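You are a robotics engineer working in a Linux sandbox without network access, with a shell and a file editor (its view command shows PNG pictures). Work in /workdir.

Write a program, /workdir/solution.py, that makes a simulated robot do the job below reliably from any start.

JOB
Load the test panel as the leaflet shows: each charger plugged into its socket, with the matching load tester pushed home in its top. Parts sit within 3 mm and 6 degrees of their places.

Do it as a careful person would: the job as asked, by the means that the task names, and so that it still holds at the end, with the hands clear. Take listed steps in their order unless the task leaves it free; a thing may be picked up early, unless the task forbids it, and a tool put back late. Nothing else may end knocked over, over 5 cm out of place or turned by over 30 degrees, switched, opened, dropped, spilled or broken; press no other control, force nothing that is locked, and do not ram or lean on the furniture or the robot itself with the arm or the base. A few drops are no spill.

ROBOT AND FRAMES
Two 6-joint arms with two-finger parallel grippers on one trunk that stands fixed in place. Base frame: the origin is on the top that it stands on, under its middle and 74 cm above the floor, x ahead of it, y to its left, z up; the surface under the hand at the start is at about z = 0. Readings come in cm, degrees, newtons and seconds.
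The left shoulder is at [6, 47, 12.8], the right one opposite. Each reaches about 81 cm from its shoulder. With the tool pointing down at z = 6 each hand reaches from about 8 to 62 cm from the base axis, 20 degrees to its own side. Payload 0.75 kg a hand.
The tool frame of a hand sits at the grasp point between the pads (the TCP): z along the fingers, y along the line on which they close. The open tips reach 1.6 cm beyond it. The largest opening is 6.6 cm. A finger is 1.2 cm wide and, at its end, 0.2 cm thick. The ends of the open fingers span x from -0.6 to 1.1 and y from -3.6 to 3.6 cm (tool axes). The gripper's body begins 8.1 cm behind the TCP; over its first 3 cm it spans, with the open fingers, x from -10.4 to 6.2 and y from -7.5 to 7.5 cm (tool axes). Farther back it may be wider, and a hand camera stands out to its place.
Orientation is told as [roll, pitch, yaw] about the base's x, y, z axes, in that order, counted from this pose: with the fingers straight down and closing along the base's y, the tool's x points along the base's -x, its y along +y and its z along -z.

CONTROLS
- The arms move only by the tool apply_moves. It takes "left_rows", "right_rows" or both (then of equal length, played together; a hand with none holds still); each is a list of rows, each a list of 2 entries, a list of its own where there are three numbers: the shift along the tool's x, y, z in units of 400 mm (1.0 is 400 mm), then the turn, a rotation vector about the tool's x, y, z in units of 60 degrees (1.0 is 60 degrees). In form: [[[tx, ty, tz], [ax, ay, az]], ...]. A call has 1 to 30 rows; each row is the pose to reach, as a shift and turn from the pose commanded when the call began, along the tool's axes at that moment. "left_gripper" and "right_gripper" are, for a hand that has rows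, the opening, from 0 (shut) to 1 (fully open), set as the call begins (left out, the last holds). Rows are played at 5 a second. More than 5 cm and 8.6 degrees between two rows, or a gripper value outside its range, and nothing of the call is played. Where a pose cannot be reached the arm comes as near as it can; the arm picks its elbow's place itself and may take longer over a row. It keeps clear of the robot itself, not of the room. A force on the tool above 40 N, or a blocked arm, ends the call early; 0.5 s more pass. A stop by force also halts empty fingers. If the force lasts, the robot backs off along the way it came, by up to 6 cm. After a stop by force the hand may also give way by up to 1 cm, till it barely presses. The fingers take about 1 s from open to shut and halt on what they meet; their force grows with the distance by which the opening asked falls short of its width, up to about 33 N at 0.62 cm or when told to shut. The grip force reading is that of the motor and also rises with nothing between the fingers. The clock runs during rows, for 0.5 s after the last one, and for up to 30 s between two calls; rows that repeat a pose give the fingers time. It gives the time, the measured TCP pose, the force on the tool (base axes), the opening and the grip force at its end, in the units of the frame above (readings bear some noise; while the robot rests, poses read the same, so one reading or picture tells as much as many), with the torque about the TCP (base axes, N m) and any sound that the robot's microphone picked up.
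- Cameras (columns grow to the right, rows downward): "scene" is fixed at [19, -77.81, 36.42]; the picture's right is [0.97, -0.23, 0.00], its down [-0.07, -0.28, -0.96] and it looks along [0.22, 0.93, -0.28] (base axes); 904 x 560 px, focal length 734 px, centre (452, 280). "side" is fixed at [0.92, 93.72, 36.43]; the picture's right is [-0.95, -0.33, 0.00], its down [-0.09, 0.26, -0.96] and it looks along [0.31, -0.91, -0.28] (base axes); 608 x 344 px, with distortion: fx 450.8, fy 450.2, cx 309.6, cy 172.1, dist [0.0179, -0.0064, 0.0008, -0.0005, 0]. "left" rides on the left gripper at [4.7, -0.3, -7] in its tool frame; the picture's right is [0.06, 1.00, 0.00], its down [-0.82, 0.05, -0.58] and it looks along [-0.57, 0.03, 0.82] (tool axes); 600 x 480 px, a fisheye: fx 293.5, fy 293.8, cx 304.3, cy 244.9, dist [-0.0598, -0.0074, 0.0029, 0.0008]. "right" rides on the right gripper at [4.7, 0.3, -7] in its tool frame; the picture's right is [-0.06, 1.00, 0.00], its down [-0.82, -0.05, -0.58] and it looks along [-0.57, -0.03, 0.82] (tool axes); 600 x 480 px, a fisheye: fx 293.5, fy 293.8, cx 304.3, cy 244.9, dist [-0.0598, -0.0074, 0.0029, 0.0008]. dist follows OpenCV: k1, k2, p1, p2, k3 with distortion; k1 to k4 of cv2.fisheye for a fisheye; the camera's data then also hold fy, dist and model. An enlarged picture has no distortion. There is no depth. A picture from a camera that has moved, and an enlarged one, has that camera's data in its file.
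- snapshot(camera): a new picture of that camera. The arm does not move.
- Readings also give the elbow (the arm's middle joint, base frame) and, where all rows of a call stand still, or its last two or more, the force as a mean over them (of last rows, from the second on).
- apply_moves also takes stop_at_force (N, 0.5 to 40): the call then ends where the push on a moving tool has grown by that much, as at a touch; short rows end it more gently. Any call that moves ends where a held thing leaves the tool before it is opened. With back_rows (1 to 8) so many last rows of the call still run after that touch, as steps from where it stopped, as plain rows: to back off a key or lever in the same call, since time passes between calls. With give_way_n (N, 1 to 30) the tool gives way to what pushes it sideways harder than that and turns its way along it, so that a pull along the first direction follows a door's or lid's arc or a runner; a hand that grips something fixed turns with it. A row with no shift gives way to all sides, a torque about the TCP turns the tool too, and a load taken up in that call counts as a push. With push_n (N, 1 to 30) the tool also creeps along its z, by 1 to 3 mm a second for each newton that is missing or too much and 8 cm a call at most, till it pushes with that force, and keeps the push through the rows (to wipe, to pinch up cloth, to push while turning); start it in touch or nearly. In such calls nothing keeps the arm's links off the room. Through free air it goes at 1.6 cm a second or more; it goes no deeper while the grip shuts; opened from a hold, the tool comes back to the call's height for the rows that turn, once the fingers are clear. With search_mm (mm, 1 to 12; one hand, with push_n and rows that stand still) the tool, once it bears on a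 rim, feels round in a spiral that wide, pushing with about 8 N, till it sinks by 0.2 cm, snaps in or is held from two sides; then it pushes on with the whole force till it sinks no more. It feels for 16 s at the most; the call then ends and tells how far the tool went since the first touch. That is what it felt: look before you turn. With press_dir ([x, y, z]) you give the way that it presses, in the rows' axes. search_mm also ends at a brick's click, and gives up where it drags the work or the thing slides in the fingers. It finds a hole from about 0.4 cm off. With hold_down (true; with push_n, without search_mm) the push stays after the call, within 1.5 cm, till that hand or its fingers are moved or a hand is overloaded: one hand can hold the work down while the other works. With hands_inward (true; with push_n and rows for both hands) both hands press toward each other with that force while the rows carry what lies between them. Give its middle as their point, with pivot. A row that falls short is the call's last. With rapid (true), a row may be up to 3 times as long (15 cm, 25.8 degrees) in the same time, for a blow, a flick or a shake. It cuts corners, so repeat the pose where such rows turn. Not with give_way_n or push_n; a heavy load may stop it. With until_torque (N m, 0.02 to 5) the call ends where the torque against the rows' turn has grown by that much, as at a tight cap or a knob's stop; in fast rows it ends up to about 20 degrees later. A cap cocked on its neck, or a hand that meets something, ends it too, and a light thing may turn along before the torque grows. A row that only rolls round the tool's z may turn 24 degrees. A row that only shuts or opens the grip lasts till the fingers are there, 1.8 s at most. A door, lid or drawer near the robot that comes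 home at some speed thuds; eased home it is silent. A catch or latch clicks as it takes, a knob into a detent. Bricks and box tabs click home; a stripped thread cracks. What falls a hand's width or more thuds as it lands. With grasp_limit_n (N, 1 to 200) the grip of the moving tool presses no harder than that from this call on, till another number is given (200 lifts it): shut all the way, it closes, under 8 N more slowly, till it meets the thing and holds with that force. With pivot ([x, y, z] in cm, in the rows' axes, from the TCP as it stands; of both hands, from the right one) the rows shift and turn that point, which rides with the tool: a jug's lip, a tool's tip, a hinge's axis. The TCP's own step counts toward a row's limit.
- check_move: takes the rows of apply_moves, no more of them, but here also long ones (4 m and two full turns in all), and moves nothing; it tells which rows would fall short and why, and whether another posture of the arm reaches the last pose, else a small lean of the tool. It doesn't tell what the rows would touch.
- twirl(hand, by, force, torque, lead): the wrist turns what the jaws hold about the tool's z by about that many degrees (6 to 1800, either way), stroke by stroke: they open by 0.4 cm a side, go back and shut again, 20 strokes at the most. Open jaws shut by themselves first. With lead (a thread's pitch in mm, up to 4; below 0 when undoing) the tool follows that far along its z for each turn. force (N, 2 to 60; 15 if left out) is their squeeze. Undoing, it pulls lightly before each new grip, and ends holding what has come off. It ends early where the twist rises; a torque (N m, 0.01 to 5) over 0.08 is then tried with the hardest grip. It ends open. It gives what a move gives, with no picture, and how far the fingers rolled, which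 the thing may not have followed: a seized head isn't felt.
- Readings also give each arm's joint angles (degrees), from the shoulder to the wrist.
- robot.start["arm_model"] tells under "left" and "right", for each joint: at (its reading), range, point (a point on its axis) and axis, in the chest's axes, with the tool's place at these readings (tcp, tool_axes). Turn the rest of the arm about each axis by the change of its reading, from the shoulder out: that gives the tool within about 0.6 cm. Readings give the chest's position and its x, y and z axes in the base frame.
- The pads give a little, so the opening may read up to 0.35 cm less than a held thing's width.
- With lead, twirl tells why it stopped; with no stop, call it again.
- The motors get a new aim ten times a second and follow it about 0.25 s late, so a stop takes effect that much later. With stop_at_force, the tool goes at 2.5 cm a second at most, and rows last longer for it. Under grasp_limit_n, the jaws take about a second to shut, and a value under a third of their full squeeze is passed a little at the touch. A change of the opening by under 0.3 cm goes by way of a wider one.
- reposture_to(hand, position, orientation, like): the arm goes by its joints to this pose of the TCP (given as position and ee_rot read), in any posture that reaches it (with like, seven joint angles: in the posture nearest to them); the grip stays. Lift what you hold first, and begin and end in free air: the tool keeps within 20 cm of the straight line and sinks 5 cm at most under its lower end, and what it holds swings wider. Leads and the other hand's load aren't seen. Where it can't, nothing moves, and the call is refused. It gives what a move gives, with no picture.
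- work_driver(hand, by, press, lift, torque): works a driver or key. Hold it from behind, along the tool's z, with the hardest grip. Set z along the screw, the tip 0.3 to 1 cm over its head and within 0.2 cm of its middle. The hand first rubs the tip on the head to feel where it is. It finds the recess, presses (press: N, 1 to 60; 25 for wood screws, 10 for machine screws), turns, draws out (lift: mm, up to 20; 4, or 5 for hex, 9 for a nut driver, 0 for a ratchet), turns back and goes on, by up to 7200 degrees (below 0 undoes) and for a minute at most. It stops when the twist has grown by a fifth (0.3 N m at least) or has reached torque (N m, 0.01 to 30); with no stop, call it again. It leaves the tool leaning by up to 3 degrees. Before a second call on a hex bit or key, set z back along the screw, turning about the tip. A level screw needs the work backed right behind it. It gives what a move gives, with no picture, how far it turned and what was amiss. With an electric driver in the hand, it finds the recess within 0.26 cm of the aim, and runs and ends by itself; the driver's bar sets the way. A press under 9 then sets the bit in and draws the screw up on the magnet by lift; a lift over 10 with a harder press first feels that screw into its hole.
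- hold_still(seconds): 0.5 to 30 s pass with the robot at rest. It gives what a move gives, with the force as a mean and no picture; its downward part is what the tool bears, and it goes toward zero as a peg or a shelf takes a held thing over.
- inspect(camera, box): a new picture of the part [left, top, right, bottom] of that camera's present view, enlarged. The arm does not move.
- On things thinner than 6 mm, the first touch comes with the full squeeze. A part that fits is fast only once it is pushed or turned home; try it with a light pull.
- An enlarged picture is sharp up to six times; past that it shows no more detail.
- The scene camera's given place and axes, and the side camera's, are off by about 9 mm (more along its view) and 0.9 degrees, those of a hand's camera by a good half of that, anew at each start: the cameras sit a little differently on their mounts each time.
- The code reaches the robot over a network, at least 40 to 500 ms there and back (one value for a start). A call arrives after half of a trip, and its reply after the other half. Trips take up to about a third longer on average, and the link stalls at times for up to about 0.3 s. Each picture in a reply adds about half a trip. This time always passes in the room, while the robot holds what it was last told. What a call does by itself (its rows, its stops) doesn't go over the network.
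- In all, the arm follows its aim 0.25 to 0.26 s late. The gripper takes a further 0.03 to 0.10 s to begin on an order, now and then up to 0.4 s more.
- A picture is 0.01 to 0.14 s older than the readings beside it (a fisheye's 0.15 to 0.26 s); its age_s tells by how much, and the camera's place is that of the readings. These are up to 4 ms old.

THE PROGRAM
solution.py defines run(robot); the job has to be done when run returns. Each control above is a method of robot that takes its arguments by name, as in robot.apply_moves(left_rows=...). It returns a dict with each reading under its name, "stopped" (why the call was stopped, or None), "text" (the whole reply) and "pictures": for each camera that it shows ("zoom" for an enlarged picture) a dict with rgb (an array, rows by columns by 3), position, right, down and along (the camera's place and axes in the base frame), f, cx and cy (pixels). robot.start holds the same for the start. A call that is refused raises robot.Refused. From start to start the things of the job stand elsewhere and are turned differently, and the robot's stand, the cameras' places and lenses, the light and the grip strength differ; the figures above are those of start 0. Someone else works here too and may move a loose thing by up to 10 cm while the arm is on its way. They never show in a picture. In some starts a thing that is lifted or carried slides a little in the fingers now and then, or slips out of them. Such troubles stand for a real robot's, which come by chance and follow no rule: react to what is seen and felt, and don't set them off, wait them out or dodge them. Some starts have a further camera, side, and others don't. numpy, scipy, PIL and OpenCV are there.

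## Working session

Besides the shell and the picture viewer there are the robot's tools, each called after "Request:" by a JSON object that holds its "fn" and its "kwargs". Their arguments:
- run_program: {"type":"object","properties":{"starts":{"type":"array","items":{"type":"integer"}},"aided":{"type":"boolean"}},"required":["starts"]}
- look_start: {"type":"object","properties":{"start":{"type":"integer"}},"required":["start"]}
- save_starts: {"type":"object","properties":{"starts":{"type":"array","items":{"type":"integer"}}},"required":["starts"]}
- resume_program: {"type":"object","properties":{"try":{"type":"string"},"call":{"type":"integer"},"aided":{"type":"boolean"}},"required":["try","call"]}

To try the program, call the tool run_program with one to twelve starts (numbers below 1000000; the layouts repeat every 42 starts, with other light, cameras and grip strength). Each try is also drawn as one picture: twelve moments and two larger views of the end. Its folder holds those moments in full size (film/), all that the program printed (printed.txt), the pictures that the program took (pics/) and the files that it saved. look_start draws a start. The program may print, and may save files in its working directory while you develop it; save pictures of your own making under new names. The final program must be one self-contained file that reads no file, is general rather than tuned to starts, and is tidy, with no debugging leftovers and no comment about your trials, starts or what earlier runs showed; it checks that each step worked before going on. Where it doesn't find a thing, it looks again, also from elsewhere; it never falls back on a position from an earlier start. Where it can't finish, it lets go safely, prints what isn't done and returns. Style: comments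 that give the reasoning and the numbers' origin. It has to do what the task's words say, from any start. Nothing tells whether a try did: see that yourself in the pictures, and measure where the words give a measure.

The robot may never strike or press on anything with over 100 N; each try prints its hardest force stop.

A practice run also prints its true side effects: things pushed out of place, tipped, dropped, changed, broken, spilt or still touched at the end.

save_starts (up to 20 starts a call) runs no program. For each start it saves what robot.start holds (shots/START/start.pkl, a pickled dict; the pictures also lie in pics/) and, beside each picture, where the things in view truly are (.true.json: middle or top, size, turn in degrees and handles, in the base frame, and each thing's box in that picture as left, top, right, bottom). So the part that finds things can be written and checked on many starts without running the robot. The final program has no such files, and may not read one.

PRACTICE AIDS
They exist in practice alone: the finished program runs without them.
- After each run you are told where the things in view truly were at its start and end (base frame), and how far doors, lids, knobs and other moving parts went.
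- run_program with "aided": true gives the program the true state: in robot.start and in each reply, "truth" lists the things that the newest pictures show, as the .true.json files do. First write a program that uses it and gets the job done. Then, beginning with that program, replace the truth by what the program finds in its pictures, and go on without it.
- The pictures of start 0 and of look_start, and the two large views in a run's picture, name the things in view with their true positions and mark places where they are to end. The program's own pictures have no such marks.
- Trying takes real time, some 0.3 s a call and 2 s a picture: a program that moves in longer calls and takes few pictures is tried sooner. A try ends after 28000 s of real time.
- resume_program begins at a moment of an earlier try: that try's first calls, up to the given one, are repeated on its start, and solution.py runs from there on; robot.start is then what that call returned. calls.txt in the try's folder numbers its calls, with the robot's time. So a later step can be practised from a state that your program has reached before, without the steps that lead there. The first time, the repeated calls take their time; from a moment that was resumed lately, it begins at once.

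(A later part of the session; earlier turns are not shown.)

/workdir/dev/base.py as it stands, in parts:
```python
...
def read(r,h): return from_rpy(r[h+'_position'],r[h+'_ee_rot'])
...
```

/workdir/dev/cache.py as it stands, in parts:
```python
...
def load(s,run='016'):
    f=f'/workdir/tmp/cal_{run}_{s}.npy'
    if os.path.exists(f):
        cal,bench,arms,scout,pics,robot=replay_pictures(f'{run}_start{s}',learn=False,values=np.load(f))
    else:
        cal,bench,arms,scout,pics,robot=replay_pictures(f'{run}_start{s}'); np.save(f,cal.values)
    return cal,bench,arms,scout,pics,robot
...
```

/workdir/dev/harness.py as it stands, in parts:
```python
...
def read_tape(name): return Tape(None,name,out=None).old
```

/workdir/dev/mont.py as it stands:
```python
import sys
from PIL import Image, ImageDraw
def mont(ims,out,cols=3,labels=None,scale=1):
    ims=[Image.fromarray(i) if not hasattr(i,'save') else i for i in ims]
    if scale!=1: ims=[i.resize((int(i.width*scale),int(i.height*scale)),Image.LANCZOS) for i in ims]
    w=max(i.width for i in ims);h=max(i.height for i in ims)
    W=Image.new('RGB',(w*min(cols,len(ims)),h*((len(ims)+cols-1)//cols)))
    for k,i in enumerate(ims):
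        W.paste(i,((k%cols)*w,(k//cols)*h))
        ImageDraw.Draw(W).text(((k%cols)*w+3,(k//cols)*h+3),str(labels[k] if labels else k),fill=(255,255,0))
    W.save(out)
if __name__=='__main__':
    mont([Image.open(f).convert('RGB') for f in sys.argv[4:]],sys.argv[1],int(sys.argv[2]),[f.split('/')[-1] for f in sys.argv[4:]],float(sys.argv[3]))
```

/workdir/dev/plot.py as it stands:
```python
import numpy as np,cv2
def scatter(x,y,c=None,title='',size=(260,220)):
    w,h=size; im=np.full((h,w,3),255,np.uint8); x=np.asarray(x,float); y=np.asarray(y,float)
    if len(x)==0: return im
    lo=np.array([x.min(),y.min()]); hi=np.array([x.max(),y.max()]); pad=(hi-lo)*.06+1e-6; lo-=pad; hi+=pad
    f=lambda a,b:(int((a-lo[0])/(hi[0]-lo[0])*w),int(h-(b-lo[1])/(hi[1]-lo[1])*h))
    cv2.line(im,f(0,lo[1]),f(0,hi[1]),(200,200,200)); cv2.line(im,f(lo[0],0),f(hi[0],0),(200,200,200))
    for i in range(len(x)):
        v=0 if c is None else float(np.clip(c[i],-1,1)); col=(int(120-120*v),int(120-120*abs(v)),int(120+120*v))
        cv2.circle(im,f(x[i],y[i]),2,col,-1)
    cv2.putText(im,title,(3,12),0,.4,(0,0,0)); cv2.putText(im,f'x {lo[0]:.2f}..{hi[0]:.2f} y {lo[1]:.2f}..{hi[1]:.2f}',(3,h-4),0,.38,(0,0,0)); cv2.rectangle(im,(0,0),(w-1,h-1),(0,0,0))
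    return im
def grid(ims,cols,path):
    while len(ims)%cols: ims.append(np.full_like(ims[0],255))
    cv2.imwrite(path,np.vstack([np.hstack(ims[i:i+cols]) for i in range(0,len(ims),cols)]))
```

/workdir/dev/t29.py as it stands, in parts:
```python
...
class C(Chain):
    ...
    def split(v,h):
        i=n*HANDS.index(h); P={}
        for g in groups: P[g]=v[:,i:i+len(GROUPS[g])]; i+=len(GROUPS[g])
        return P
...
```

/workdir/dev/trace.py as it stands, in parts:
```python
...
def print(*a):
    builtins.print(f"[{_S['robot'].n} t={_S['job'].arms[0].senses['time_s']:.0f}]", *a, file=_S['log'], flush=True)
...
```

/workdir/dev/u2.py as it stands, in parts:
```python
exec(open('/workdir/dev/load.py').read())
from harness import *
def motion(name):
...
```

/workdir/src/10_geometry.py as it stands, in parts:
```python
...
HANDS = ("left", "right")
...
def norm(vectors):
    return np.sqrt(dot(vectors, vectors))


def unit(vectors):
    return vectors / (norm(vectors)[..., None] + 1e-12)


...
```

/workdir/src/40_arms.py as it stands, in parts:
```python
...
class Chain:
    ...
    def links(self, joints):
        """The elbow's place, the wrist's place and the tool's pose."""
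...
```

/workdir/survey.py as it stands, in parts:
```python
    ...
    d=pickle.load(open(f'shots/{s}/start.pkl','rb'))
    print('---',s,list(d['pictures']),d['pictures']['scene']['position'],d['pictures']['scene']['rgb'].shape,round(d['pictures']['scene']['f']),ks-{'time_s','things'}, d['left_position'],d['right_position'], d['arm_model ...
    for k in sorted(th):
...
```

View /workdir/tmp/u2.png

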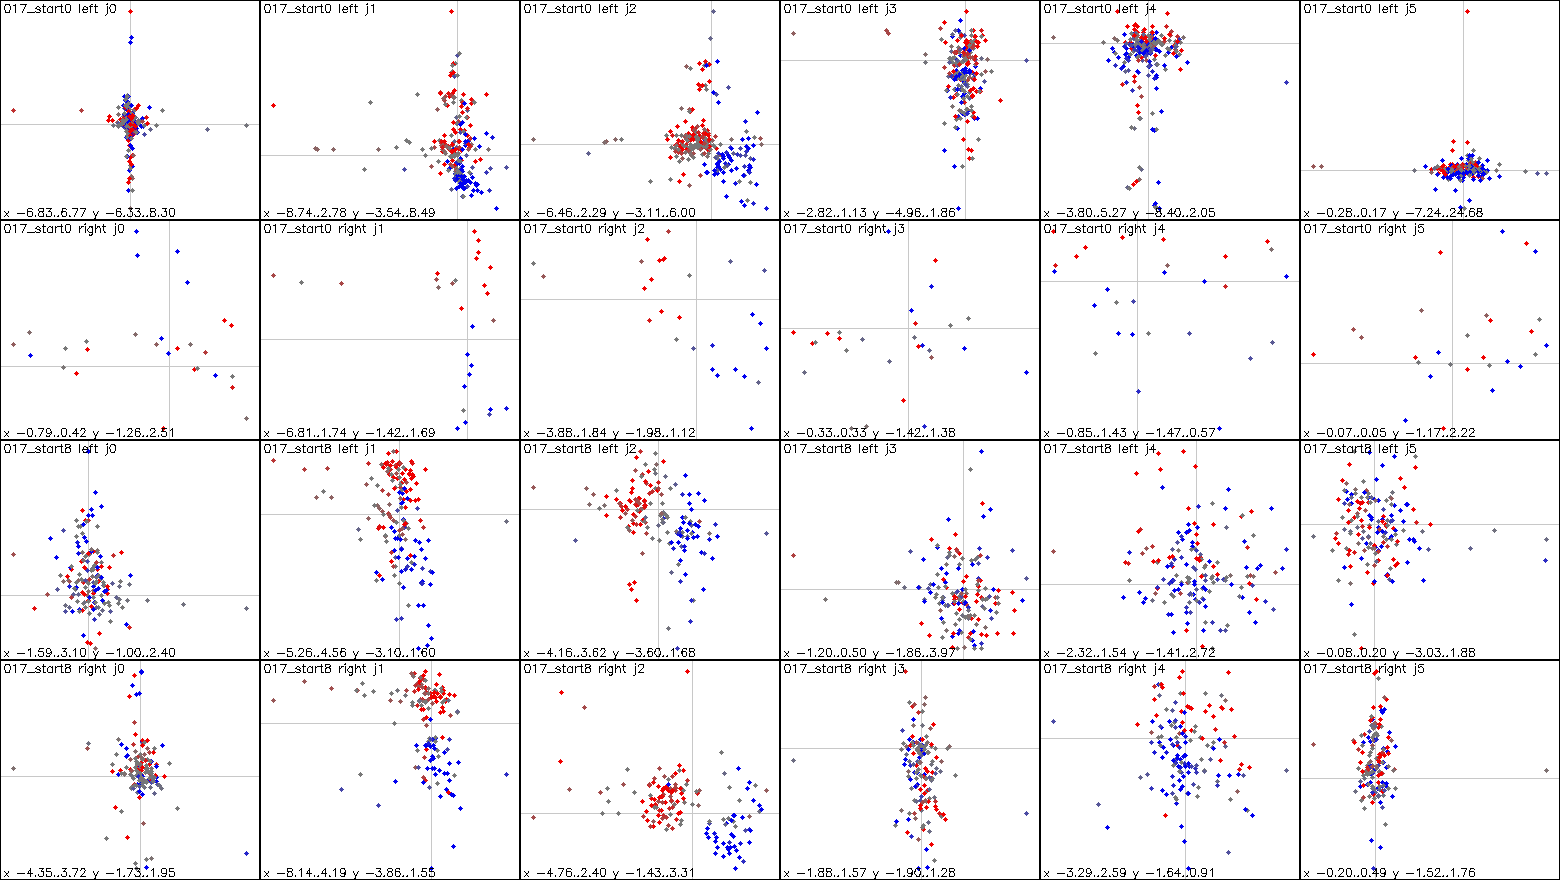

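```bash
cd /workdir; cat > dev/u3.py <<'EOF'
import sys; args=sys.argv[1:]; __name__='x'
exec(open('/workdir/dev/u2.py').read())
out,ch=motion(args[0]); lo,hi=int(args[2]),int(args[3])
np.set_printoptions(precision=1,suppress=True,linewidth=200)
f=lambda v:' '.join(f'{x:5.1f}' for x in v)
for e in out[args[1]]:
    if lo<=e['n']<=hi: print(e['n'],'S' if e['special'] else ' ',f"{len(e['path'])-1:2d}",'q',f(e['q'][:3]),'| cmd',f(e['path'][-1]-e['path'][0]),'| lag',f(e['lag']),'| tau',f(e['tau'][:3]))
EOF
python3 dev/u3.py 017_start0 left 54 215
```

```text
56   14 q  54.8   8.4  87.4 | cmd  64.3  32.0  -4.1 -22.5 -36.8  74.5 | lag   0.2   1.4  -1.3  -0.2  -0.2   0.2 | tau  -0.1   0.1   1.1
58   15 q  21.6  17.0  77.2 | cmd -33.5   8.1  -9.5  44.8   6.7 -116.2 | lag  -0.1   0.9  -0.6   0.2   0.3  -0.3 | tau   0.6   0.6   1.4
60   21 q  42.9  33.7  44.8 | cmd  21.5  16.0 -31.5 -27.9  22.5 -107.8 | lag   0.0   0.2   0.2   0.1  -0.1  -0.2 | tau  -0.2  -0.7  -0.3
62    9 q  64.9  39.8  49.0 | cmd  22.1   6.4   4.4 -31.8   1.3  -0.5 | lag   0.2   0.5   0.5   0.1  -0.1   0.1 | tau  -0.0  -0.5  -0.1
64   21 q  50.3  21.6  90.8 | cmd -14.9 -20.5  42.1  -6.6 -25.5 133.8 | lag  -0.1  -1.7   0.8  -0.2  -0.5   0.4 | tau   0.7   0.1  -1.1
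66   14 q   1.8   9.5  91.8 | cmd -48.3 -11.3   0.3  64.9  -8.7 -42.8 | lag   0.1  -1.0   0.0  -0.4  -0.7   0.0 | tau  -0.3  -0.1  -1.2
68    2 q   1.8   9.4  92.0 | cmd   0.0   0.0   0.0   0.0   0.0   0.0 | lag   0.1  -0.8  -0.2  -0.4  -0.5   0.0 | tau   0.3  -0.4  -1.3
69   24 q  38.1  34.0  78.6 | cmd  36.5  26.2 -13.5 -63.1  12.8 188.3 | lag   0.3   0.7  -0.3  -0.3   0.3   0.4 | tau  -1.0  -0.2   1.2
71    4 q  36.6  36.6  80.1 | cmd  -1.8   2.6   2.6   1.0  -3.7   1.1 | lag  -0.1   0.7   0.7  -0.2  -0.3   0.4 | tau   0.1  -1.0  -0.7
72    3 q  35.7  37.8  82.0 | cmd  -0.9   1.1   2.0  -0.3  -2.5   1.0 | lag  -0.1   0.6   0.8  -0.5  -0.3   0.3 | tau  -0.4  -0.7  -0.3
73    1 q  35.3  38.1  82.8 | cmd  -0.4   0.5   0.6  -0.6  -1.0   0.4 | lag  -0.1   0.7   0.6  -0.5  -0.3   0.2 | tau   0.1  -0.6  -0.6
74    2 q  35.3  38.2  83.1 | cmd   0.0   0.0   0.0   0.0   0.0   0.0 | lag  -0.1   0.7   0.4  -0.4  -0.0   0.1 | tau   1.4  -2.1  -1.2
75    6 q  35.2  37.0  82.1 | cmd   0.0  -3.8  -1.6   0.7   4.2  -3.6 | lag  -0.0  -1.9  -0.3  -0.3   0.2   0.0 | tau   0.1   0.9   0.5
76   30 q  65.1  37.5  44.1 | cmd  30.2   2.2 -36.4  -8.1   3.0 -198.7 | lag   0.3  -0.3   1.3   0.0  -0.9   0.8 | tau  -1.2   1.0   1.5
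77    8 q  73.1  46.2  45.0 | cmd   7.9   8.0   2.1   0.2  -9.3 -17.8 | lag   0.1  -1.0   2.4   0.2  -1.1   0.3 | tau   0.3  -0.7  -0.4
80    6 q  73.1  46.5  50.9 | cmd  -0.1   1.4   4.2   0.2  -2.8   1.1 | lag   0.1   0.1   0.7   0.4  -0.4   0.1 | tau  -0.0  -0.5  -0.5
81    2 q  73.1  47.5  51.3 | cmd  -0.1   1.4  -0.9  -0.1  -0.0   0.6 | lag  -0.0   0.5  -0.5   0.4   0.1   0.0 | tau  -0.9   0.6   1.0
82    1 q  73.1  48.2  50.6 | cmd  -0.1   0.6  -0.6  -0.2   0.0   0.5 | lag  -0.1   0.3  -0.4   0.1   0.1   0.4 | tau  -0.7   0.5   1.1
83 S  3 q  73.7  50.1  51.8 | cmd   0.0   0.0   0.0   0.0   0.0   0.0 | lag  -0.7  -1.6  -1.6   3.6   0.8  -3.6 | tau   0.8  -2.5  -1.5
84    2 q  73.7  50.1  51.7 | cmd  -0.1   0.3  -0.4   0.1   0.1   0.4 | lag  -0.1   0.3  -0.4  -0.1   0.0   0.5 | tau  -0.0  -0.7   0.7
85 S  3 q  73.8  50.1  52.8 | cmd   0.0   0.0   0.0   0.0   0.0   0.0 | lag  -0.2   0.4  -1.4   1.2   0.3  -3.7 | tau   3.6  -4.5  -3.3
86    2 q  73.8  50.1  52.7 | cmd  -0.1   0.3  -0.4  -0.1   0.0   0.5 | lag  -0.1   0.3  -0.4  -0.1   0.0   0.5 | tau   6.0  -6.2  -4.1
88    2 q  72.8  50.1  53.0 | cmd   0.0   0.0   0.0   0.0   0.0   0.0 | lag   1.0   0.3  -0.7  -0.5   0.1  -0.2 | tau   1.7  -1.5  -1.1
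89 S  6 q  74.3  49.8  51.4 | cmd   2.2  -3.7  -1.8   1.3   5.1  -3.2 | lag   1.6  -3.0  -0.8  -0.5   1.1  -0.7 | tau   1.0   2.1  -1.3
90   30 q -10.5 -19.8  87.9 | cmd -79.3 -70.0  37.9  49.5  35.4  76.7 | lag   5.5  -0.4   1.4  -2.8  -1.6   4.0 | tau   0.0   0.0  -0.7
91    1 q -14.7 -23.3  89.8 | cmd  -3.9  -3.4   2.0   2.4   1.6   4.0 | lag   5.8  -0.3   1.5  -2.8  -1.8   4.1 | tau   0.1   0.1  -0.7
111   14 q  57.7  -0.3  97.8 | cmd  67.1  26.5   6.9 -22.9 -49.3 105.8 | lag   0.5   3.2   0.3  -1.0  -1.5   0.2 | tau  -0.2  -0.3   0.1
113   21 q  11.2  -1.4 118.4 | cmd -45.7  -3.6  20.3  71.4 -11.0  33.8 | lag   1.3   0.7   0.0  -1.0  -2.3   0.1 | tau  -0.3  -0.1  -1.2
115   12 q  33.8  33.8  42.2 | cmd  22.5  37.2 -77.2 -41.6  53.9   6.4 | lag   1.3   2.7  -1.0  -1.8  -0.6   0.1 | tau   0.4   0.2   0.3
117    9 q  58.1  43.8  34.1 | cmd  23.5  10.1  -7.9 -35.3   7.5  -3.3 | lag   0.5   2.8  -0.9  -0.9  -0.4  -0.5 | tau  -1.1   0.6   1.3
119    2 q  58.1  43.7  34.2 | cmd   0.0   0.0   0.0   0.0   0.0   0.0 | lag   0.5   2.9  -0.9  -1.0  -0.2  -0.5 | tau  -0.1  -0.2   0.4
120    7 q  40.4  32.1  70.7 | cmd -17.9 -14.1  36.9  24.2 -31.9  -4.6 | lag   0.3   0.4  -0.5  -1.2  -0.7  -0.1 | tau  -0.4  -0.1  -1.4
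122    2 q  40.2  33.0  67.9 | cmd   0.1   3.5  -3.8  -1.4   4.2   3.8 | lag   0.5   3.0  -1.6  -1.7  -0.1   0.3 | tau  -0.3   0.6   1.5
123    2 q  40.2  33.0  67.9 | cmd   0.0   0.0   0.0   0.0   0.0   0.0 | lag   0.6   3.0  -1.6  -1.7  -0.1   0.3 | tau   0.2   0.2   1.3
124    6 q  40.2  33.0  58.8 | cmd   0.2  -0.6  -8.5   0.0   9.1  -0.4 | lag   0.8   2.4  -0.9  -1.4  -0.5  -0.0 | tau   0.0   0.4   1.3
125   19 q  57.1  18.5  76.5 | cmd  16.8 -16.6  19.6 -21.0 -11.7 -94.6 | lag   0.6   0.3   1.0  -1.1  -1.9   0.0 | tau   0.1   0.2  -0.9
127   12 q  19.9  15.8  80.2 | cmd -36.3  -2.6   2.3  48.7  -3.0 -89.7 | lag   1.5   0.4  -0.6  -1.6  -1.3   0.4 | tau  -0.2  -0.0  -1.0
129   22 q  43.0  30.2  46.6 | cmd  22.8  16.3 -32.9 -28.7  22.0 -106.8 | lag   1.2   2.3   0.3  -1.7  -1.2  -0.1 | tau  -0.2   0.2   1.2
131    9 q  65.6  39.0  50.4 | cmd  21.7   9.2   4.1 -31.6   2.2  -0.5 | lag   0.4   2.7   0.5  -0.9  -0.8   0.1 | tau  -0.5  -0.4  -0.2
133    2 q  65.6  38.9  50.7 | cmd   0.0   0.0   0.0   0.0   0.0   0.0 | lag   0.3   2.8   0.2  -0.9  -0.8  -0.0 | tau  -0.4  -0.5  -0.1
134   30 q  47.0  34.1  66.6 | cmd -18.5  -7.3  15.5  24.9 -17.9 208.8 | lag   0.4   0.4  -0.1  -1.1  -1.1   0.4 | tau   0.6   0.1  -1.0
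135   15 q  39.8  31.5  72.7 | cmd  -7.1  -2.8   5.9   9.5  -6.8  79.9 | lag   0.5   0.2  -0.3  -1.3  -0.8   0.3 | tau   0.1  -0.2  -1.0
137    2 q  40.3  31.4  72.3 | cmd   1.0   1.8  -1.7  -2.8   1.2   3.5 | lag   1.0   2.0  -1.6  -1.8   0.0   0.7 | tau   0.2   0.5   0.8
138    2 q  40.3  31.4  72.2 | cmd   0.0   0.0   0.0   0.0   0.0   0.0 | lag   1.1   2.0  -1.5  -1.8  -0.0   0.7 | tau  -0.3   0.4   0.9
139    6 q  40.6  31.3  64.8 | cmd   0.2  -1.4  -7.3   0.1   8.7  -0.5 | lag   1.0   0.8  -1.5  -1.7   0.0   0.2 | tau  -0.1   0.5   0.4
140   15 q  49.4  28.7  62.3 | cmd   8.4  -3.4  -0.8 -15.8 -10.1 -75.6 | lag   0.6   0.0   0.3  -1.3  -1.4  -0.0 | tau  -0.2   0.4  -0.3
142   14 q  20.9  31.3  56.8 | cmd -27.9   5.6  -8.2  43.5   5.5 -105.4 | lag   1.2   3.0  -2.4  -1.9  -0.3   0.4 | tau   1.0   0.7   1.4
144    2 q  20.9  31.4  56.7 | cmd   0.0   0.0   0.0   0.0   0.0   0.0 | lag   1.2   2.9  -2.3  -2.0  -0.3   0.4 | tau  -0.1   0.7   1.2
145   18 q  38.6  47.2  44.5 | cmd  17.4  16.2 -12.5 -28.3   1.1 -88.3 | lag   0.9   3.3  -2.6  -1.6   0.3  -0.1 | tau  -0.1   1.3   1.8
147    4 q  38.5  47.2  54.9 | cmd  -0.5  -2.7  11.6   0.4 -11.6   0.5 | lag   0.5   0.6  -1.5  -1.5  -0.4   0.3 | tau   0.2   0.4  -1.1
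148    2 q  38.5  47.3  54.8 | cmd   0.0   0.0   0.0   0.0   0.0   0.0 | lag   0.5   0.5  -1.4  -1.5  -0.5   0.3 | tau   0.2  -0.2  -1.4
149    6 q  38.5  44.9  50.5 | cmd   0.2  -2.5  -5.0   0.1   7.5  -0.4 | lag   0.7   0.5  -2.1  -1.5  -0.0  -0.2 | tau  -0.6   1.0   0.5
150   18 q  59.8  40.5  50.5 | cmd  21.0  -4.4   2.0 -33.4   8.5 116.1 | lag   0.5   0.4  -0.1  -1.1  -0.8   0.4 | tau   0.8  -0.1  -1.4
152   12 q  20.9  35.0  55.2 | cmd -38.2  -6.3   4.5  61.4  -5.7 -27.7 | lag   1.1  -0.4  -0.3  -1.8  -1.1   0.1 | tau  -0.2  -0.0  -1.2
154    2 q  20.9  34.8  55.5 | cmd   0.0   0.0   0.0   0.0   0.0   0.0 | lag   1.1  -0.2  -0.6  -1.8  -0.9   0.2 | tau  -0.7   0.1  -0.8
155   18 q  38.4  44.3  45.7 | cmd  17.2  12.3 -10.3 -28.2  -0.2 -88.6 | lag   0.9   2.6  -1.1  -1.7  -0.5  -0.4 | tau  -0.1   0.5   1.3
157    6 q  38.6  44.7  56.0 | cmd   0.1   0.3  10.2  -0.9 -10.8   0.7 | lag   0.7   2.5  -1.2  -1.7  -0.6   0.1 | tau   0.1  -0.9  -1.0
158    2 q  38.6  44.7  57.0 | cmd  -0.3   0.8   0.9  -0.0  -2.0   0.7 | lag   0.5   3.2  -1.3  -1.7  -0.4   0.5 | tau  -0.1  -0.5  -0.4
159    2 q  38.5  45.9  57.8 | cmd  -0.3   1.3   0.5  -0.0  -0.9   0.5 | lag   0.3   3.4  -1.7  -1.6   0.0   0.1 | tau   0.4  -0.7  -0.7
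160    2 q  38.4  46.4  57.7 | cmd   0.0   0.0   0.0   0.0   0.0   0.0 | lag   0.3   2.9  -1.5  -1.6  -0.1   0.2 | tau  -0.0  -3.8  -2.1
161    6 q  38.4  46.2  54.6 | cmd   0.0  -2.1  -3.9   0.2   6.0  -0.6 | lag   0.4   1.0  -2.3  -1.6   0.1   0.0 | tau  -0.3   1.6   1.0
162   30 q  55.6  21.6  79.5 | cmd  17.3 -25.3  27.8  10.3   3.0 183.0 | lag   0.4   0.3   0.5  -0.6  -1.2   0.1 | tau  -0.3  -0.2  -1.4
163    4 q  56.4  20.3  81.2 | cmd   0.7  -1.0   1.6   0.4  -0.3   7.9 | lag   0.4   0.6   0.4  -0.5  -1.4  -0.3 | tau  -0.3   0.3  -0.9
166    6 q  56.2  20.3  87.8 | cmd  -0.4   1.1   6.5   2.1  -7.0  -1.4 | lag   0.1   1.8   0.2  -0.6  -1.3  -0.3 | tau   0.2   0.1  -0.6
167    3 q  56.1  20.7  89.4 | cmd  -0.3   1.9   0.9   0.0  -1.8  -0.2 | lag   0.0   3.3  -0.4  -0.8  -0.9  -0.4 | tau  -0.1   0.3   0.2
168    3 q  55.8  22.6  89.4 | cmd  -0.1   1.9  -0.1  -0.2  -0.5  -0.2 | lag   0.2   3.4  -0.5  -1.0  -1.0  -0.2 | tau   0.2  -0.2   0.1
169    2 q  55.8  22.8  89.4 | cmd   0.0   0.0   0.0   0.0   0.0   0.0 | lag   0.2   3.1  -0.5  -0.8  -1.0  -0.3 | tau   0.1  -0.1   0.4
170    6 q  55.4  22.3  84.1 | cmd  -0.3  -2.7  -5.7  -0.2   8.4   0.6 | lag   0.3   0.9  -0.9  -0.8  -0.7  -0.2 | tau  -0.1   0.8   0.2
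171   12 q  79.6   7.7  84.1 | cmd  23.5 -14.7   2.4 -30.9   5.9 -14.4 | lag  -0.4   0.7   1.4  -0.3  -2.0  -0.6 | tau   0.2   0.5  -0.8
173   13 q  39.6   3.6  91.7 | cmd -39.0  -3.7   5.8  47.0  -6.4 -105.3 | lag   0.6   1.2  -0.3  -1.0  -0.7  -0.5 | tau  -0.1   0.1  -1.1
175    2 q  39.6   3.5  91.8 | cmd   0.0   0.0   0.0   0.0   0.0   0.0 | lag   0.6   1.3  -0.4  -0.9  -0.7  -0.4 | tau  -0.4   0.3  -0.3
176   28 q  92.1  20.2 114.1 | cmd  51.8  18.7  22.9 -100.0   0.5 202.4 | lag  -0.1   3.3   0.2  -0.4  -1.4   0.8 | tau   0.0  -0.3  -0.2
178    5 q  87.5  22.5 114.6 | cmd  -4.9   2.3   0.5   2.1  -7.7  -2.3 | lag  -0.5   3.4   0.1  -0.8  -1.6   0.5 | tau   0.4  -0.8  -0.4
179    2 q  86.0  24.2 114.6 | cmd  -1.6   1.8   0.0  -1.8  -1.5   1.4 | lag  -0.6   3.4   0.1  -1.3  -1.7   0.8 | tau   0.1  -0.4  -0.2
180    1 q  85.3  25.4 114.6 | cmd  -0.8   1.0   0.1  -1.3  -0.7   1.2 | lag  -0.6   3.2   0.2  -1.6  -1.5   1.1 | tau   0.7  -0.3  -0.2
181    2 q  85.1  25.3 114.9 | cmd   0.0   0.0   0.0   0.0   0.0   0.0 | lag  -0.5   3.3  -0.1  -1.0  -1.2   0.8 | tau   0.3  -1.8  -0.9
182    6 q  84.9  21.8 114.0 | cmd   0.0  -5.6  -0.9   2.3   1.4  -6.8 | lag  -0.3   1.2  -0.2  -1.2  -0.8   1.4 | tau  -0.1   1.3   0.9
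183   30 q  60.5  33.1  58.7 | cmd -24.0  13.0 -55.8  60.0   7.6 -245.5 | lag   0.2   2.9  -0.6  -0.6  -1.1  -0.5 | tau   0.3   0.2   0.7
186    5 q  62.0  33.8  62.8 | cmd   1.8   0.9   4.6  -4.4  -5.4   1.6 | lag   0.5   3.0  -0.1  -0.9  -1.1   0.1 | tau  -0.3  -0.6  -0.4
187    2 q  62.2  34.1  64.3 | cmd   0.3   0.3   1.5  -0.5  -1.1   1.0 | lag   0.5   3.1  -0.1  -0.8  -1.1   0.1 | tau   0.1  -0.6  -0.3
188    1 q  62.5  34.3  64.9 | cmd   0.1   0.3   0.6  -0.0  -0.7   0.3 | lag   0.4   3.2  -0.1  -0.7  -1.1  -0.0 | tau   0.1  -0.2  -0.2
189 S  3 q  63.5  35.3  68.6 | cmd   0.0   0.0   0.0   0.0   0.0   0.0 | lag  -0.6   2.1  -3.8   2.9   2.9  -3.5 | tau  -0.4  -0.2   0.3
190    2 q  63.7  35.8  68.0 | cmd   0.4   3.2  -0.1  -0.7  -1.1  -0.0 | lag   0.2   2.7   0.5  -0.1  -1.9  -0.2 | tau  -0.7  -8.1   1.2
191    2 q  63.7  37.7  68.1 | cmd   0.0   0.0   0.0   0.0   0.0   0.0 | lag   0.2   0.8   0.5  -0.0  -0.6  -0.2 | tau  -0.3  -2.3  -0.5
192    5 q  64.8  36.9  65.1 | cmd   1.2  -3.2  -3.9   1.0   6.9  -2.1 | lag   0.2  -1.6  -0.4  -0.1   0.2  -0.2 | tau  -0.0   0.9   0.4
194   24 q  94.6 -17.5 133.3 | cmd  29.5 -53.0  69.1  -1.7  21.7 125.4 | lag   0.0  -0.3   0.4   0.3   0.0  -0.1 | tau   0.1   0.1  -0.8
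196   16 q -28.4 -37.8 138.5 | cmd -121.8 -21.1   4.4  48.4  -6.5 -110.2 | lag   1.2  -1.1  -0.4  -1.1  -0.3   1.4 | tau  -0.1   0.1  -0.6
198    2 q -28.4 -37.8 138.6 | cmd   0.0   0.0   0.0   0.0   0.0   0.0 | lag   1.2  -1.0  -0.5  -1.1  -0.2   1.4 | tau  -0.2   0.1  -0.7
199   29 q  76.0  -5.4 141.8 | cmd 103.1  34.9   4.2 -56.0  -8.1 250.2 | lag  -0.1   1.4   0.6  -0.3  -0.3   0.0 | tau  -0.1  -0.2  -0.1
201    5 q  74.2  -3.1 144.3 | cmd  -4.5   5.5   4.4  -1.2  -7.6  -0.2 | lag  -2.7   4.5   2.5  -0.9  -4.1  -0.3 | tau   0.1  -0.3  -0.5
202    2 q  74.2  -3.1 144.4 | cmd   0.0   0.0   0.0   0.0   0.0   0.0 | lag  -2.7   4.6   2.5  -0.9  -4.1  -0.3 | tau   0.0  -0.2  -0.2
203    5 q  77.3  -5.9 138.6 | cmd   3.6  -5.6  -6.1   3.1  11.2  -4.3 | lag  -2.2   1.8   2.2  -0.1  -3.3  -1.0 | tau  -0.0   0.2   0.0
204   15 q  81.1 -27.1 134.2 | cmd   2.4 -22.2  -4.2   9.8   4.7 -94.8 | lag  -3.6   0.8   2.4   0.9  -2.5  -3.0 | tau   0.1   0.4   0.5
206   15 q -36.3 -30.7 136.7 | cmd -111.9  -2.2   0.5  45.5  -1.0 -130.1 | lag   1.9   2.1   0.4  -2.5  -4.0   1.6 | tau  -0.3  -0.0  -0.8
208    2 q -36.3 -30.7 136.8 | cmd   0.0   0.0   0.0   0.0   0.0   0.0 | lag   1.9   2.1   0.3  -2.5  -4.0   1.6 | tau  -0.1   0.1  -0.8
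209   27 q  78.3  -4.2 139.8 | cmd 110.7  27.9   5.9 -58.3 -11.2 228.8 | lag  -2.0   3.5   3.1  -0.2  -4.1  -0.1 | tau   0.1  -0.1  -0.3
211 S  6 q  74.9  -3.0 144.3 | cmd  -6.9   4.2   6.4   0.1  -7.6   0.0 | lag  -5.4   6.5   5.1  -0.6  -7.3  -0.2 | tau   0.1  -0.3  -0.5
212    2 q  74.8  -3.0 144.3 | cmd   0.0   0.0   0.0   0.0   0.0   0.0 | lag   0.0  -0.0  -0.0  -0.1   0.0   0.0 | tau   0.0  -0.2  -0.2
213    5 q  78.2  -7.2 139.2 | cmd   3.6  -5.7  -6.0   3.2  11.2  -4.3 | lag   0.2  -1.4  -0.9  -0.1   0.4  -0.4 | tau  -0.1   0.2   0.2
214   14 q  85.1 -27.6 130.5 | cmd   7.0 -20.3  -8.5   8.4  -8.1 -76.6 | lag   0.3  -1.4  -0.8   0.0  -0.0  -0.2 | tau   0.0   0.4   0.5
```

```bash
cd /workdir; python3 - <<'EOF'
exec(open('/workdir/dev/load.py').read())
from harness import *
t=read_tape('017_start0')
for n in (201,211,85,86,89): print(n,t[n][2]['text'][:1500],'\n',[k for k in t[n][2]],'\n')
print(t[0][2]['arm_model']['left'])
import collections
for name in ('017_start0','017_start8'):
    t=read_tape(name); c=collections.Counter()
    for n,(nm,kw,r) in enumerate(t):
        if isinstance(r,dict):
            for line in r['text'].split('\n'):
                import re
                c[re.sub(r'[-\d.]+','#',line)[:150]]+=1
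    for k,v in c.most_common(): print(v,k)
    break
EOF
```

```text
201 time_s: 483.3
left_position: [19.54, 37.04, 5.69]
left_ee_rot: [-2.9, -45.5, 63.7]
left_force: [-0.3, -1.0, 2.0]
left_moment: [0.06, -0.01, 0.06]
left_finger_gap: 6.6
left_gripper_force: 0.0
left_joint angles: [74.1, -3.1, 0.0, 144.3, -32.1, 76.3, 155.0]
left_elbow: [7.29, 42.86, 43.03]
left hand out of reach, approached as far as the arm can: row 3 (row 3: the arm would meet the robot's body; short by 0.6 cm and 1.0 degrees)
right_position: [26.3, -51.01, 34.79]
right_ee_rot: [-1.6, -0.7, -2.7]
right_force: [0.6, 0.3, -0.7]
right_moment: [0.0, -0.03, -0.05]
right_finger_gap: 4.01
right_gripper_force: 0.1
right_joint angles: [-9.7, -24.5, 0.0, 90.6, -1.7, 113.1, -7.8]
right_elbow: [-0.92, -45.86, 42.7]
left joints allow a turn about the tool's z of: [20.0, 0.0]
chest position: [0.01, 0.0, 12.82]
chest axes: [[1.0, 0.0, 0.0], [0.0, 1.0, 0.0], [0.0, 0.0, 1.0]] 
 ['stopped', 'text', 'time_s', 'left_position', 'left_ee_rot', 'left_force', 'left_moment', 'left_finger_gap', 'left_gripper_force', 'left_joint angles', 'left_elbow', 'left hand out of reach, approached as far as the arm can', 'right_position', 'right_ee_rot', 'right_force', 'right_moment', 'right_finger_gap', 'right_gripper_force', 'right_joint angles', 'right_elbow', "left joints allow a turn about the tool's z of", 'chest position', 'chest axes', 'pictures'] 

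211 time_s: 503.7
left_position: [19.5, 36.67, 5.55]
left_ee_rot: [-2.8, -45.0, 62.3]
left_force: [-0.2, -1.0, 1.8]
left_moment: [0.05, -0.02, 0.02]
left_finger_gap: 6.6
left_gripper_force: 0.0
left_joint angles: [74.7, -2.9, 0.0, 144.2, -32.2, 75.6, 154.6]
left_elbow: [7.31, 42.78, 42.98]
left hand out of reach, approached as far as the arm can: row 4 (row 4: the arm would meet the robot's body; short by 0.5 cm and 1.0 degrees)
right_position: [26.3, -51.01, 34.79]
right_ee_rot: [-1.6, -0.7, -2.7]
right_force: [-0.2, 0.1, 0.0]
right_moment: [0.02, -0.03, -0.02]
right_finger_gap: 4.01
right_gripper_force: 0.0
right_joint angles: [-9.7, -24.5, 0.0, 90.6, -1.7, 113.1, -7.8]
right_elbow: [-0.92, -45.86, 42.7]
left joints allow a turn about the tool's z of: [20.0, 0.0]
chest position: [0.01, 0.0, 12.82]
chest axes: [[1.0, 0.0, 0.0], [0.0, 1.0, 0.0], [0.0, 0.0, 1.0]] 
 ['stopped', 'text', 'time_s', 'left_position', 'left_ee_rot', 'left_force', 'left_moment', 'left_finger_gap', 'left_gripper_force', 'left_joint angles', 'left_elbow', 'left hand out of reach, approached as far as the arm can', 'right_position', 'right_ee_rot', 'right_force', 'right_moment', 'right_finger_gap', 'right_gripper_force', 'right_joint angles', 'right_elbow', "left joints allow a turn about the tool's z of", 'chest position', 'chest axes', 'pictures'] 

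85 time_s: 234.6
left_position: [36.69, -6.57, 7.67]
left_ee_rot: [3.3, 48.8, -174.4]
left_force: [-2.9, -4.7, 6.7]
left_mean force: [-3.3, -2.25, 8.24]
left_moment: [-0.25, -0.23, -0.56]
left_finger_gap: 4.32
left_gripper_force: 32.8
left_joint angles: [73.8, 50.2, 0.0, 52.6, -50.7, 70.4, -87.1]
left_elbow: [13.45, 21.17, 27.14]
right_position: [27.25, -51.29, 34.11]
right_ee_rot: [-2.1, 1.1, -3.0]
right_force: [-0.7, 0.1, -0.2]
right_mean force: [0.09, 0.02, -0.07]
right_moment: [-0.01, -0.06, 0.02]
right_finger_gap: 6.6
right_gripper_force: 0.0
right_joint angles: [-9.4, -22.2, 0.0, 90.3, -2.4, 112.9, -7.4]
right_elbow: [0.18, -45.92, 43.14]
left joints allow a turn about the tool's z of: [80.0, -260.0]
the left tool went since the first touch: [0.04, 0.17, -0.19]
chest position: [0.01, 0.0, 12.82]
chest axes: [[1.0, 0.0, 0.0001], [0.0, 1.0, 0.0], [-0.0001, 0.0, 1.0]] 
 ['stopped', 'text', 'time_s', 'left_position', 'left_ee_rot', 'left_force', 'left_mean force', 'left_moment', 'left_finger_gap', 'left_gripper_force', 'left_joint angles', 'left_elbow', 'right_position', 'right_ee_rot', 'right_force', 'right_mean force', 'right_moment', 'right_finger_gap', 'right_gripper_force', 'right_joint angles', 'right_elbow', "left joints allow a turn about the tool's z of", 'the left tool went since the first touch', 'chest position', 'chest axes', 'pictures'] 

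86 time_s: 235.6
left_position: [36.7, -6.57, 7.67]
left_ee_rot: [3.3, 48.8, -174.4]
left_force: [-6.8, -6.4, 9.9]
left_moment: [-0.03, 0.02, -0.43]
left_finger_gap: 4.31
left_gripper_force: 33.6
left_joint angles: [73.8, 50.2, 0.0, 52.5, -50.6, 70.4, -87.1]
left_elbow: [13.45, 21.17, 27.14]
right_position: [27.24, -51.29, 34.11]
right_ee_rot: [-2.1, 1.1, -3.0]
right_force: [-0.3, -0.6, -0.2]
right_moment: [0.02, -0.04, 0.03]
right_finger_gap: 6.6
right_gripper_force: 0.2
right_joint angles: [-9.4, -22.2, 0.0, 90.3, -2.4, 112.9, -7.4]
right_elbow: [0.18, -45.92, 43.14]
left joints allow a turn about the tool's z of: [80.0, -260.0]
chest position: [0.01, 0.0, 12.82]
chest axes: [[1.0, 0.0, 0.0001], [0.0, 1.0, 0.0], [-0.0001, 0.0, 1.0]] 
 ['stopped', 'text', 'time_s', 'left_position', 'left_ee_rot', 'left_force', 'left_moment', 'left_finger_gap', 'left_gripper_force', 'left_joint angles', 'left_elbow', 'right_position', 'right_ee_rot', 'right_force', 'right_moment', 'right_finger_gap', 'right_gripper_force', 'right_joint angles', 'right_elbow', "left joints allow a turn about the tool's z of", 'chest position', 'chest axes', 'pictures'] 

89 time_s: 239.3
left_position: [35.96, -5.91, 8.34]
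left_ee_rot: [0.0, 47.7, -175.3]
left_force: [5.9, -13.2, -4.8]
left_moment: [-0.1, 0.0, -0.15]
left_finger_gap: 5.77
left_gripper_force: 5.7
left_joint angles: [74.3, 49.9, 0.0, 51.1, -48.9, 74.5, -89.1]
left_elbow: [13.17, 21.13, 27.81]
right_position: [27.25, -51.31, 34.11]
right_ee_rot: [-2.1, 1.1, -3.0]
right_force: [-0.2, 0.1, 0.5]
right_moment: [-0.01, -0.01, -0.03]
right_finger_gap: 6.6
right_gripper_force: 0.1
right_joint angles: [-9.4, -22.2, 0.0, 90.2, -2.4, 112.9, -7.4]
right_elbow: [0.18, -45.92, 43.14]
left joints allow a turn about the tool's z of: [80.0, -260.0]
chest position: [0.01, 0.0, 12.82]
chest axes: [[1.0, 0.0, 0.0], [0.0, 1.0, 0.0], [0.0, 0.0, 1.0]] 
 ['stopped', 'text', 'time_s', 'left_position', 'left_ee_rot', 'left_force', 'left_moment', 'left_finger_gap', 'left_gripper_force', 'left_joint angles', 'left_elbow', 'right_position', 'right_ee_rot', 'right_force', 'right_moment', 'right_finger_gap', 'right_gripper_force', 'right_joint angles', 'right_elbow', "left joints allow a turn about the tool's z of", 'chest position', 'chest axes', 'pictures'] 

{'at': [40.81, 8.41, 0.0, 78.86, 0.02, 93.4, 40.7], 'range': [[-175.0, 175.0], [-104.0, 70.0], [0.0, 0.0], [2.0, 178.0], [-175.0, 175.0], [-105.0, 126.0], [-175.0, 175.0]], 'point': [[6.0, 47.0, -4.8], [6.0, 47.0, 0.0], [6.0, 47.0, 0.0], [13.78, 40.28, 28.81], [28.9, 27.23, 29.76], [36.46, 20.7, 30.24], [36.37, 20.78, 19.76]], 'axis': [[0.0, 0.0, -1.0], [0.6535, 0.7569, 0.0], [0.0, 0.0, 0.0], [0.6535, 0.7569, 0.0], [-0.7561, 0.6528, -0.0476], [0.6535, 0.7569, -0.0003], [0.0091, -0.0075, 0.9999]], 'slides': [False, False, False, False, False, False, False], 'tcp': [36.29, 20.85, 10.26], 'tool_axes': [[-1.0, 0.0011, 0.0083], [0.0012, 1.0, 0.0074], [-0.0083, 0.0075, -0.9999]]}
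316 time_s: #
316 left_position: [#, #, #]
316 left_ee_rot: [#, #, #]
316 left_force: [#, #, #]
316 left_moment: [#, #, #]
316 left_finger_gap: #
316 left_gripper_force: #
316 left_joint angles: [#, #, #, #, #, #, #]
316 left_elbow: [#, #, #]
316 right_position: [#, #, #]
316 right_ee_rot: [#, #, #]
316 right_force: [#, #, #]
316 right_moment: [#, #, #]
316 right_finger_gap: #
316 right_gripper_force: #
316 right_joint angles: [#, #, #, #, #, #, #]
316 right_elbow: [#, #, #]
316 chest position: [#, #, #]
316 chest axes: [[#, #, #], [#, #, #], [#, #, #]]
285 left joints allow a turn about the tool's z of: [#, #]
185 left_mean force: [#, #, #]
185 right_mean force: [#, #, #]
103 # times; it has an f, cx and cy of its own
30 right joints allow a turn about the tool's z of: [#, #]
29 taken
21 left hand out of reach, approached as far as the arm can: row # (row #: the arm would meet the robot's body; short by # cm and # degrees)
11 the left tool went since the first touch: [#, #, #]
8 stopped in row # (left hand): it sank and bears again, or is held from two sides; the commanded pose is now the measured one
5 heard: snap
2 the right tool went since the first touch: [#, #, #]
2 stopped in row # (right hand): it sank and bears again, or is held from two sides; the commanded pose is now the measured one
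```

```bash
cd /workdir; cat > dev/u4.py <<'EOF'
import sys; args=sys.argv[1:]; __name__='x'
exec(open('/workdir/dev/u2.py').read())
from plot import *
ims=[]
for name in args:
    out,ch=motion(name); tape=read_tape(name)
    for h in HANDS:
        d=out[h]; pts=[[] for _ in range(6)]
        clean=True
        for e in d:
            txt=tape[e['n']][2]['text']
            if 'out of reach' in txt or e['special']: clean='commanded pose is now' in txt; continue
            if not clean or len(e['path'])<4 and np.abs(e['path'][-1]-e['path'][0]).max()<.01: continue
            el,wr,T=ch[h].links(e['q']); sh=ch[h].shoulder
            ahead=unit((wr-sh)*(1,1,0)); m=T[:3,3]-10*T[:3,2]
            G=[norm((m-sh)[:2]),(m-sh)@ahead+.7*(el-sh)@ahead,(m-el)@ahead,0,(m-wr)@ahead,0]
            for j in range(6):
                p=e['path'][:,j]; dq=np.diff(p); k=len(dq)-1
                while k>=0 and abs(dq[k])<1e-3: k-=1
                if k<0: continue
                s=np.sign(dq[k]); run=0
                while k>=0 and s*dq[k]>-1e-3: run+=abs(dq[k]); k-=1
                if run>3.2: pts[j].append((G[j] if j in(1,2,4) else e['n'],e['lag'][j],s))
        for j in range(6):
            p=np.array(pts[j]).reshape(-1,3); ims.append(scatter(p[:,0],p[:,1],p[:,2],f'{name} {h} j{j}'))
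grid(ims,6,'tmp/u2.png')
EOF
python3 dev/u4.py 017_start0 017_start8
```

```text
(no output)
```

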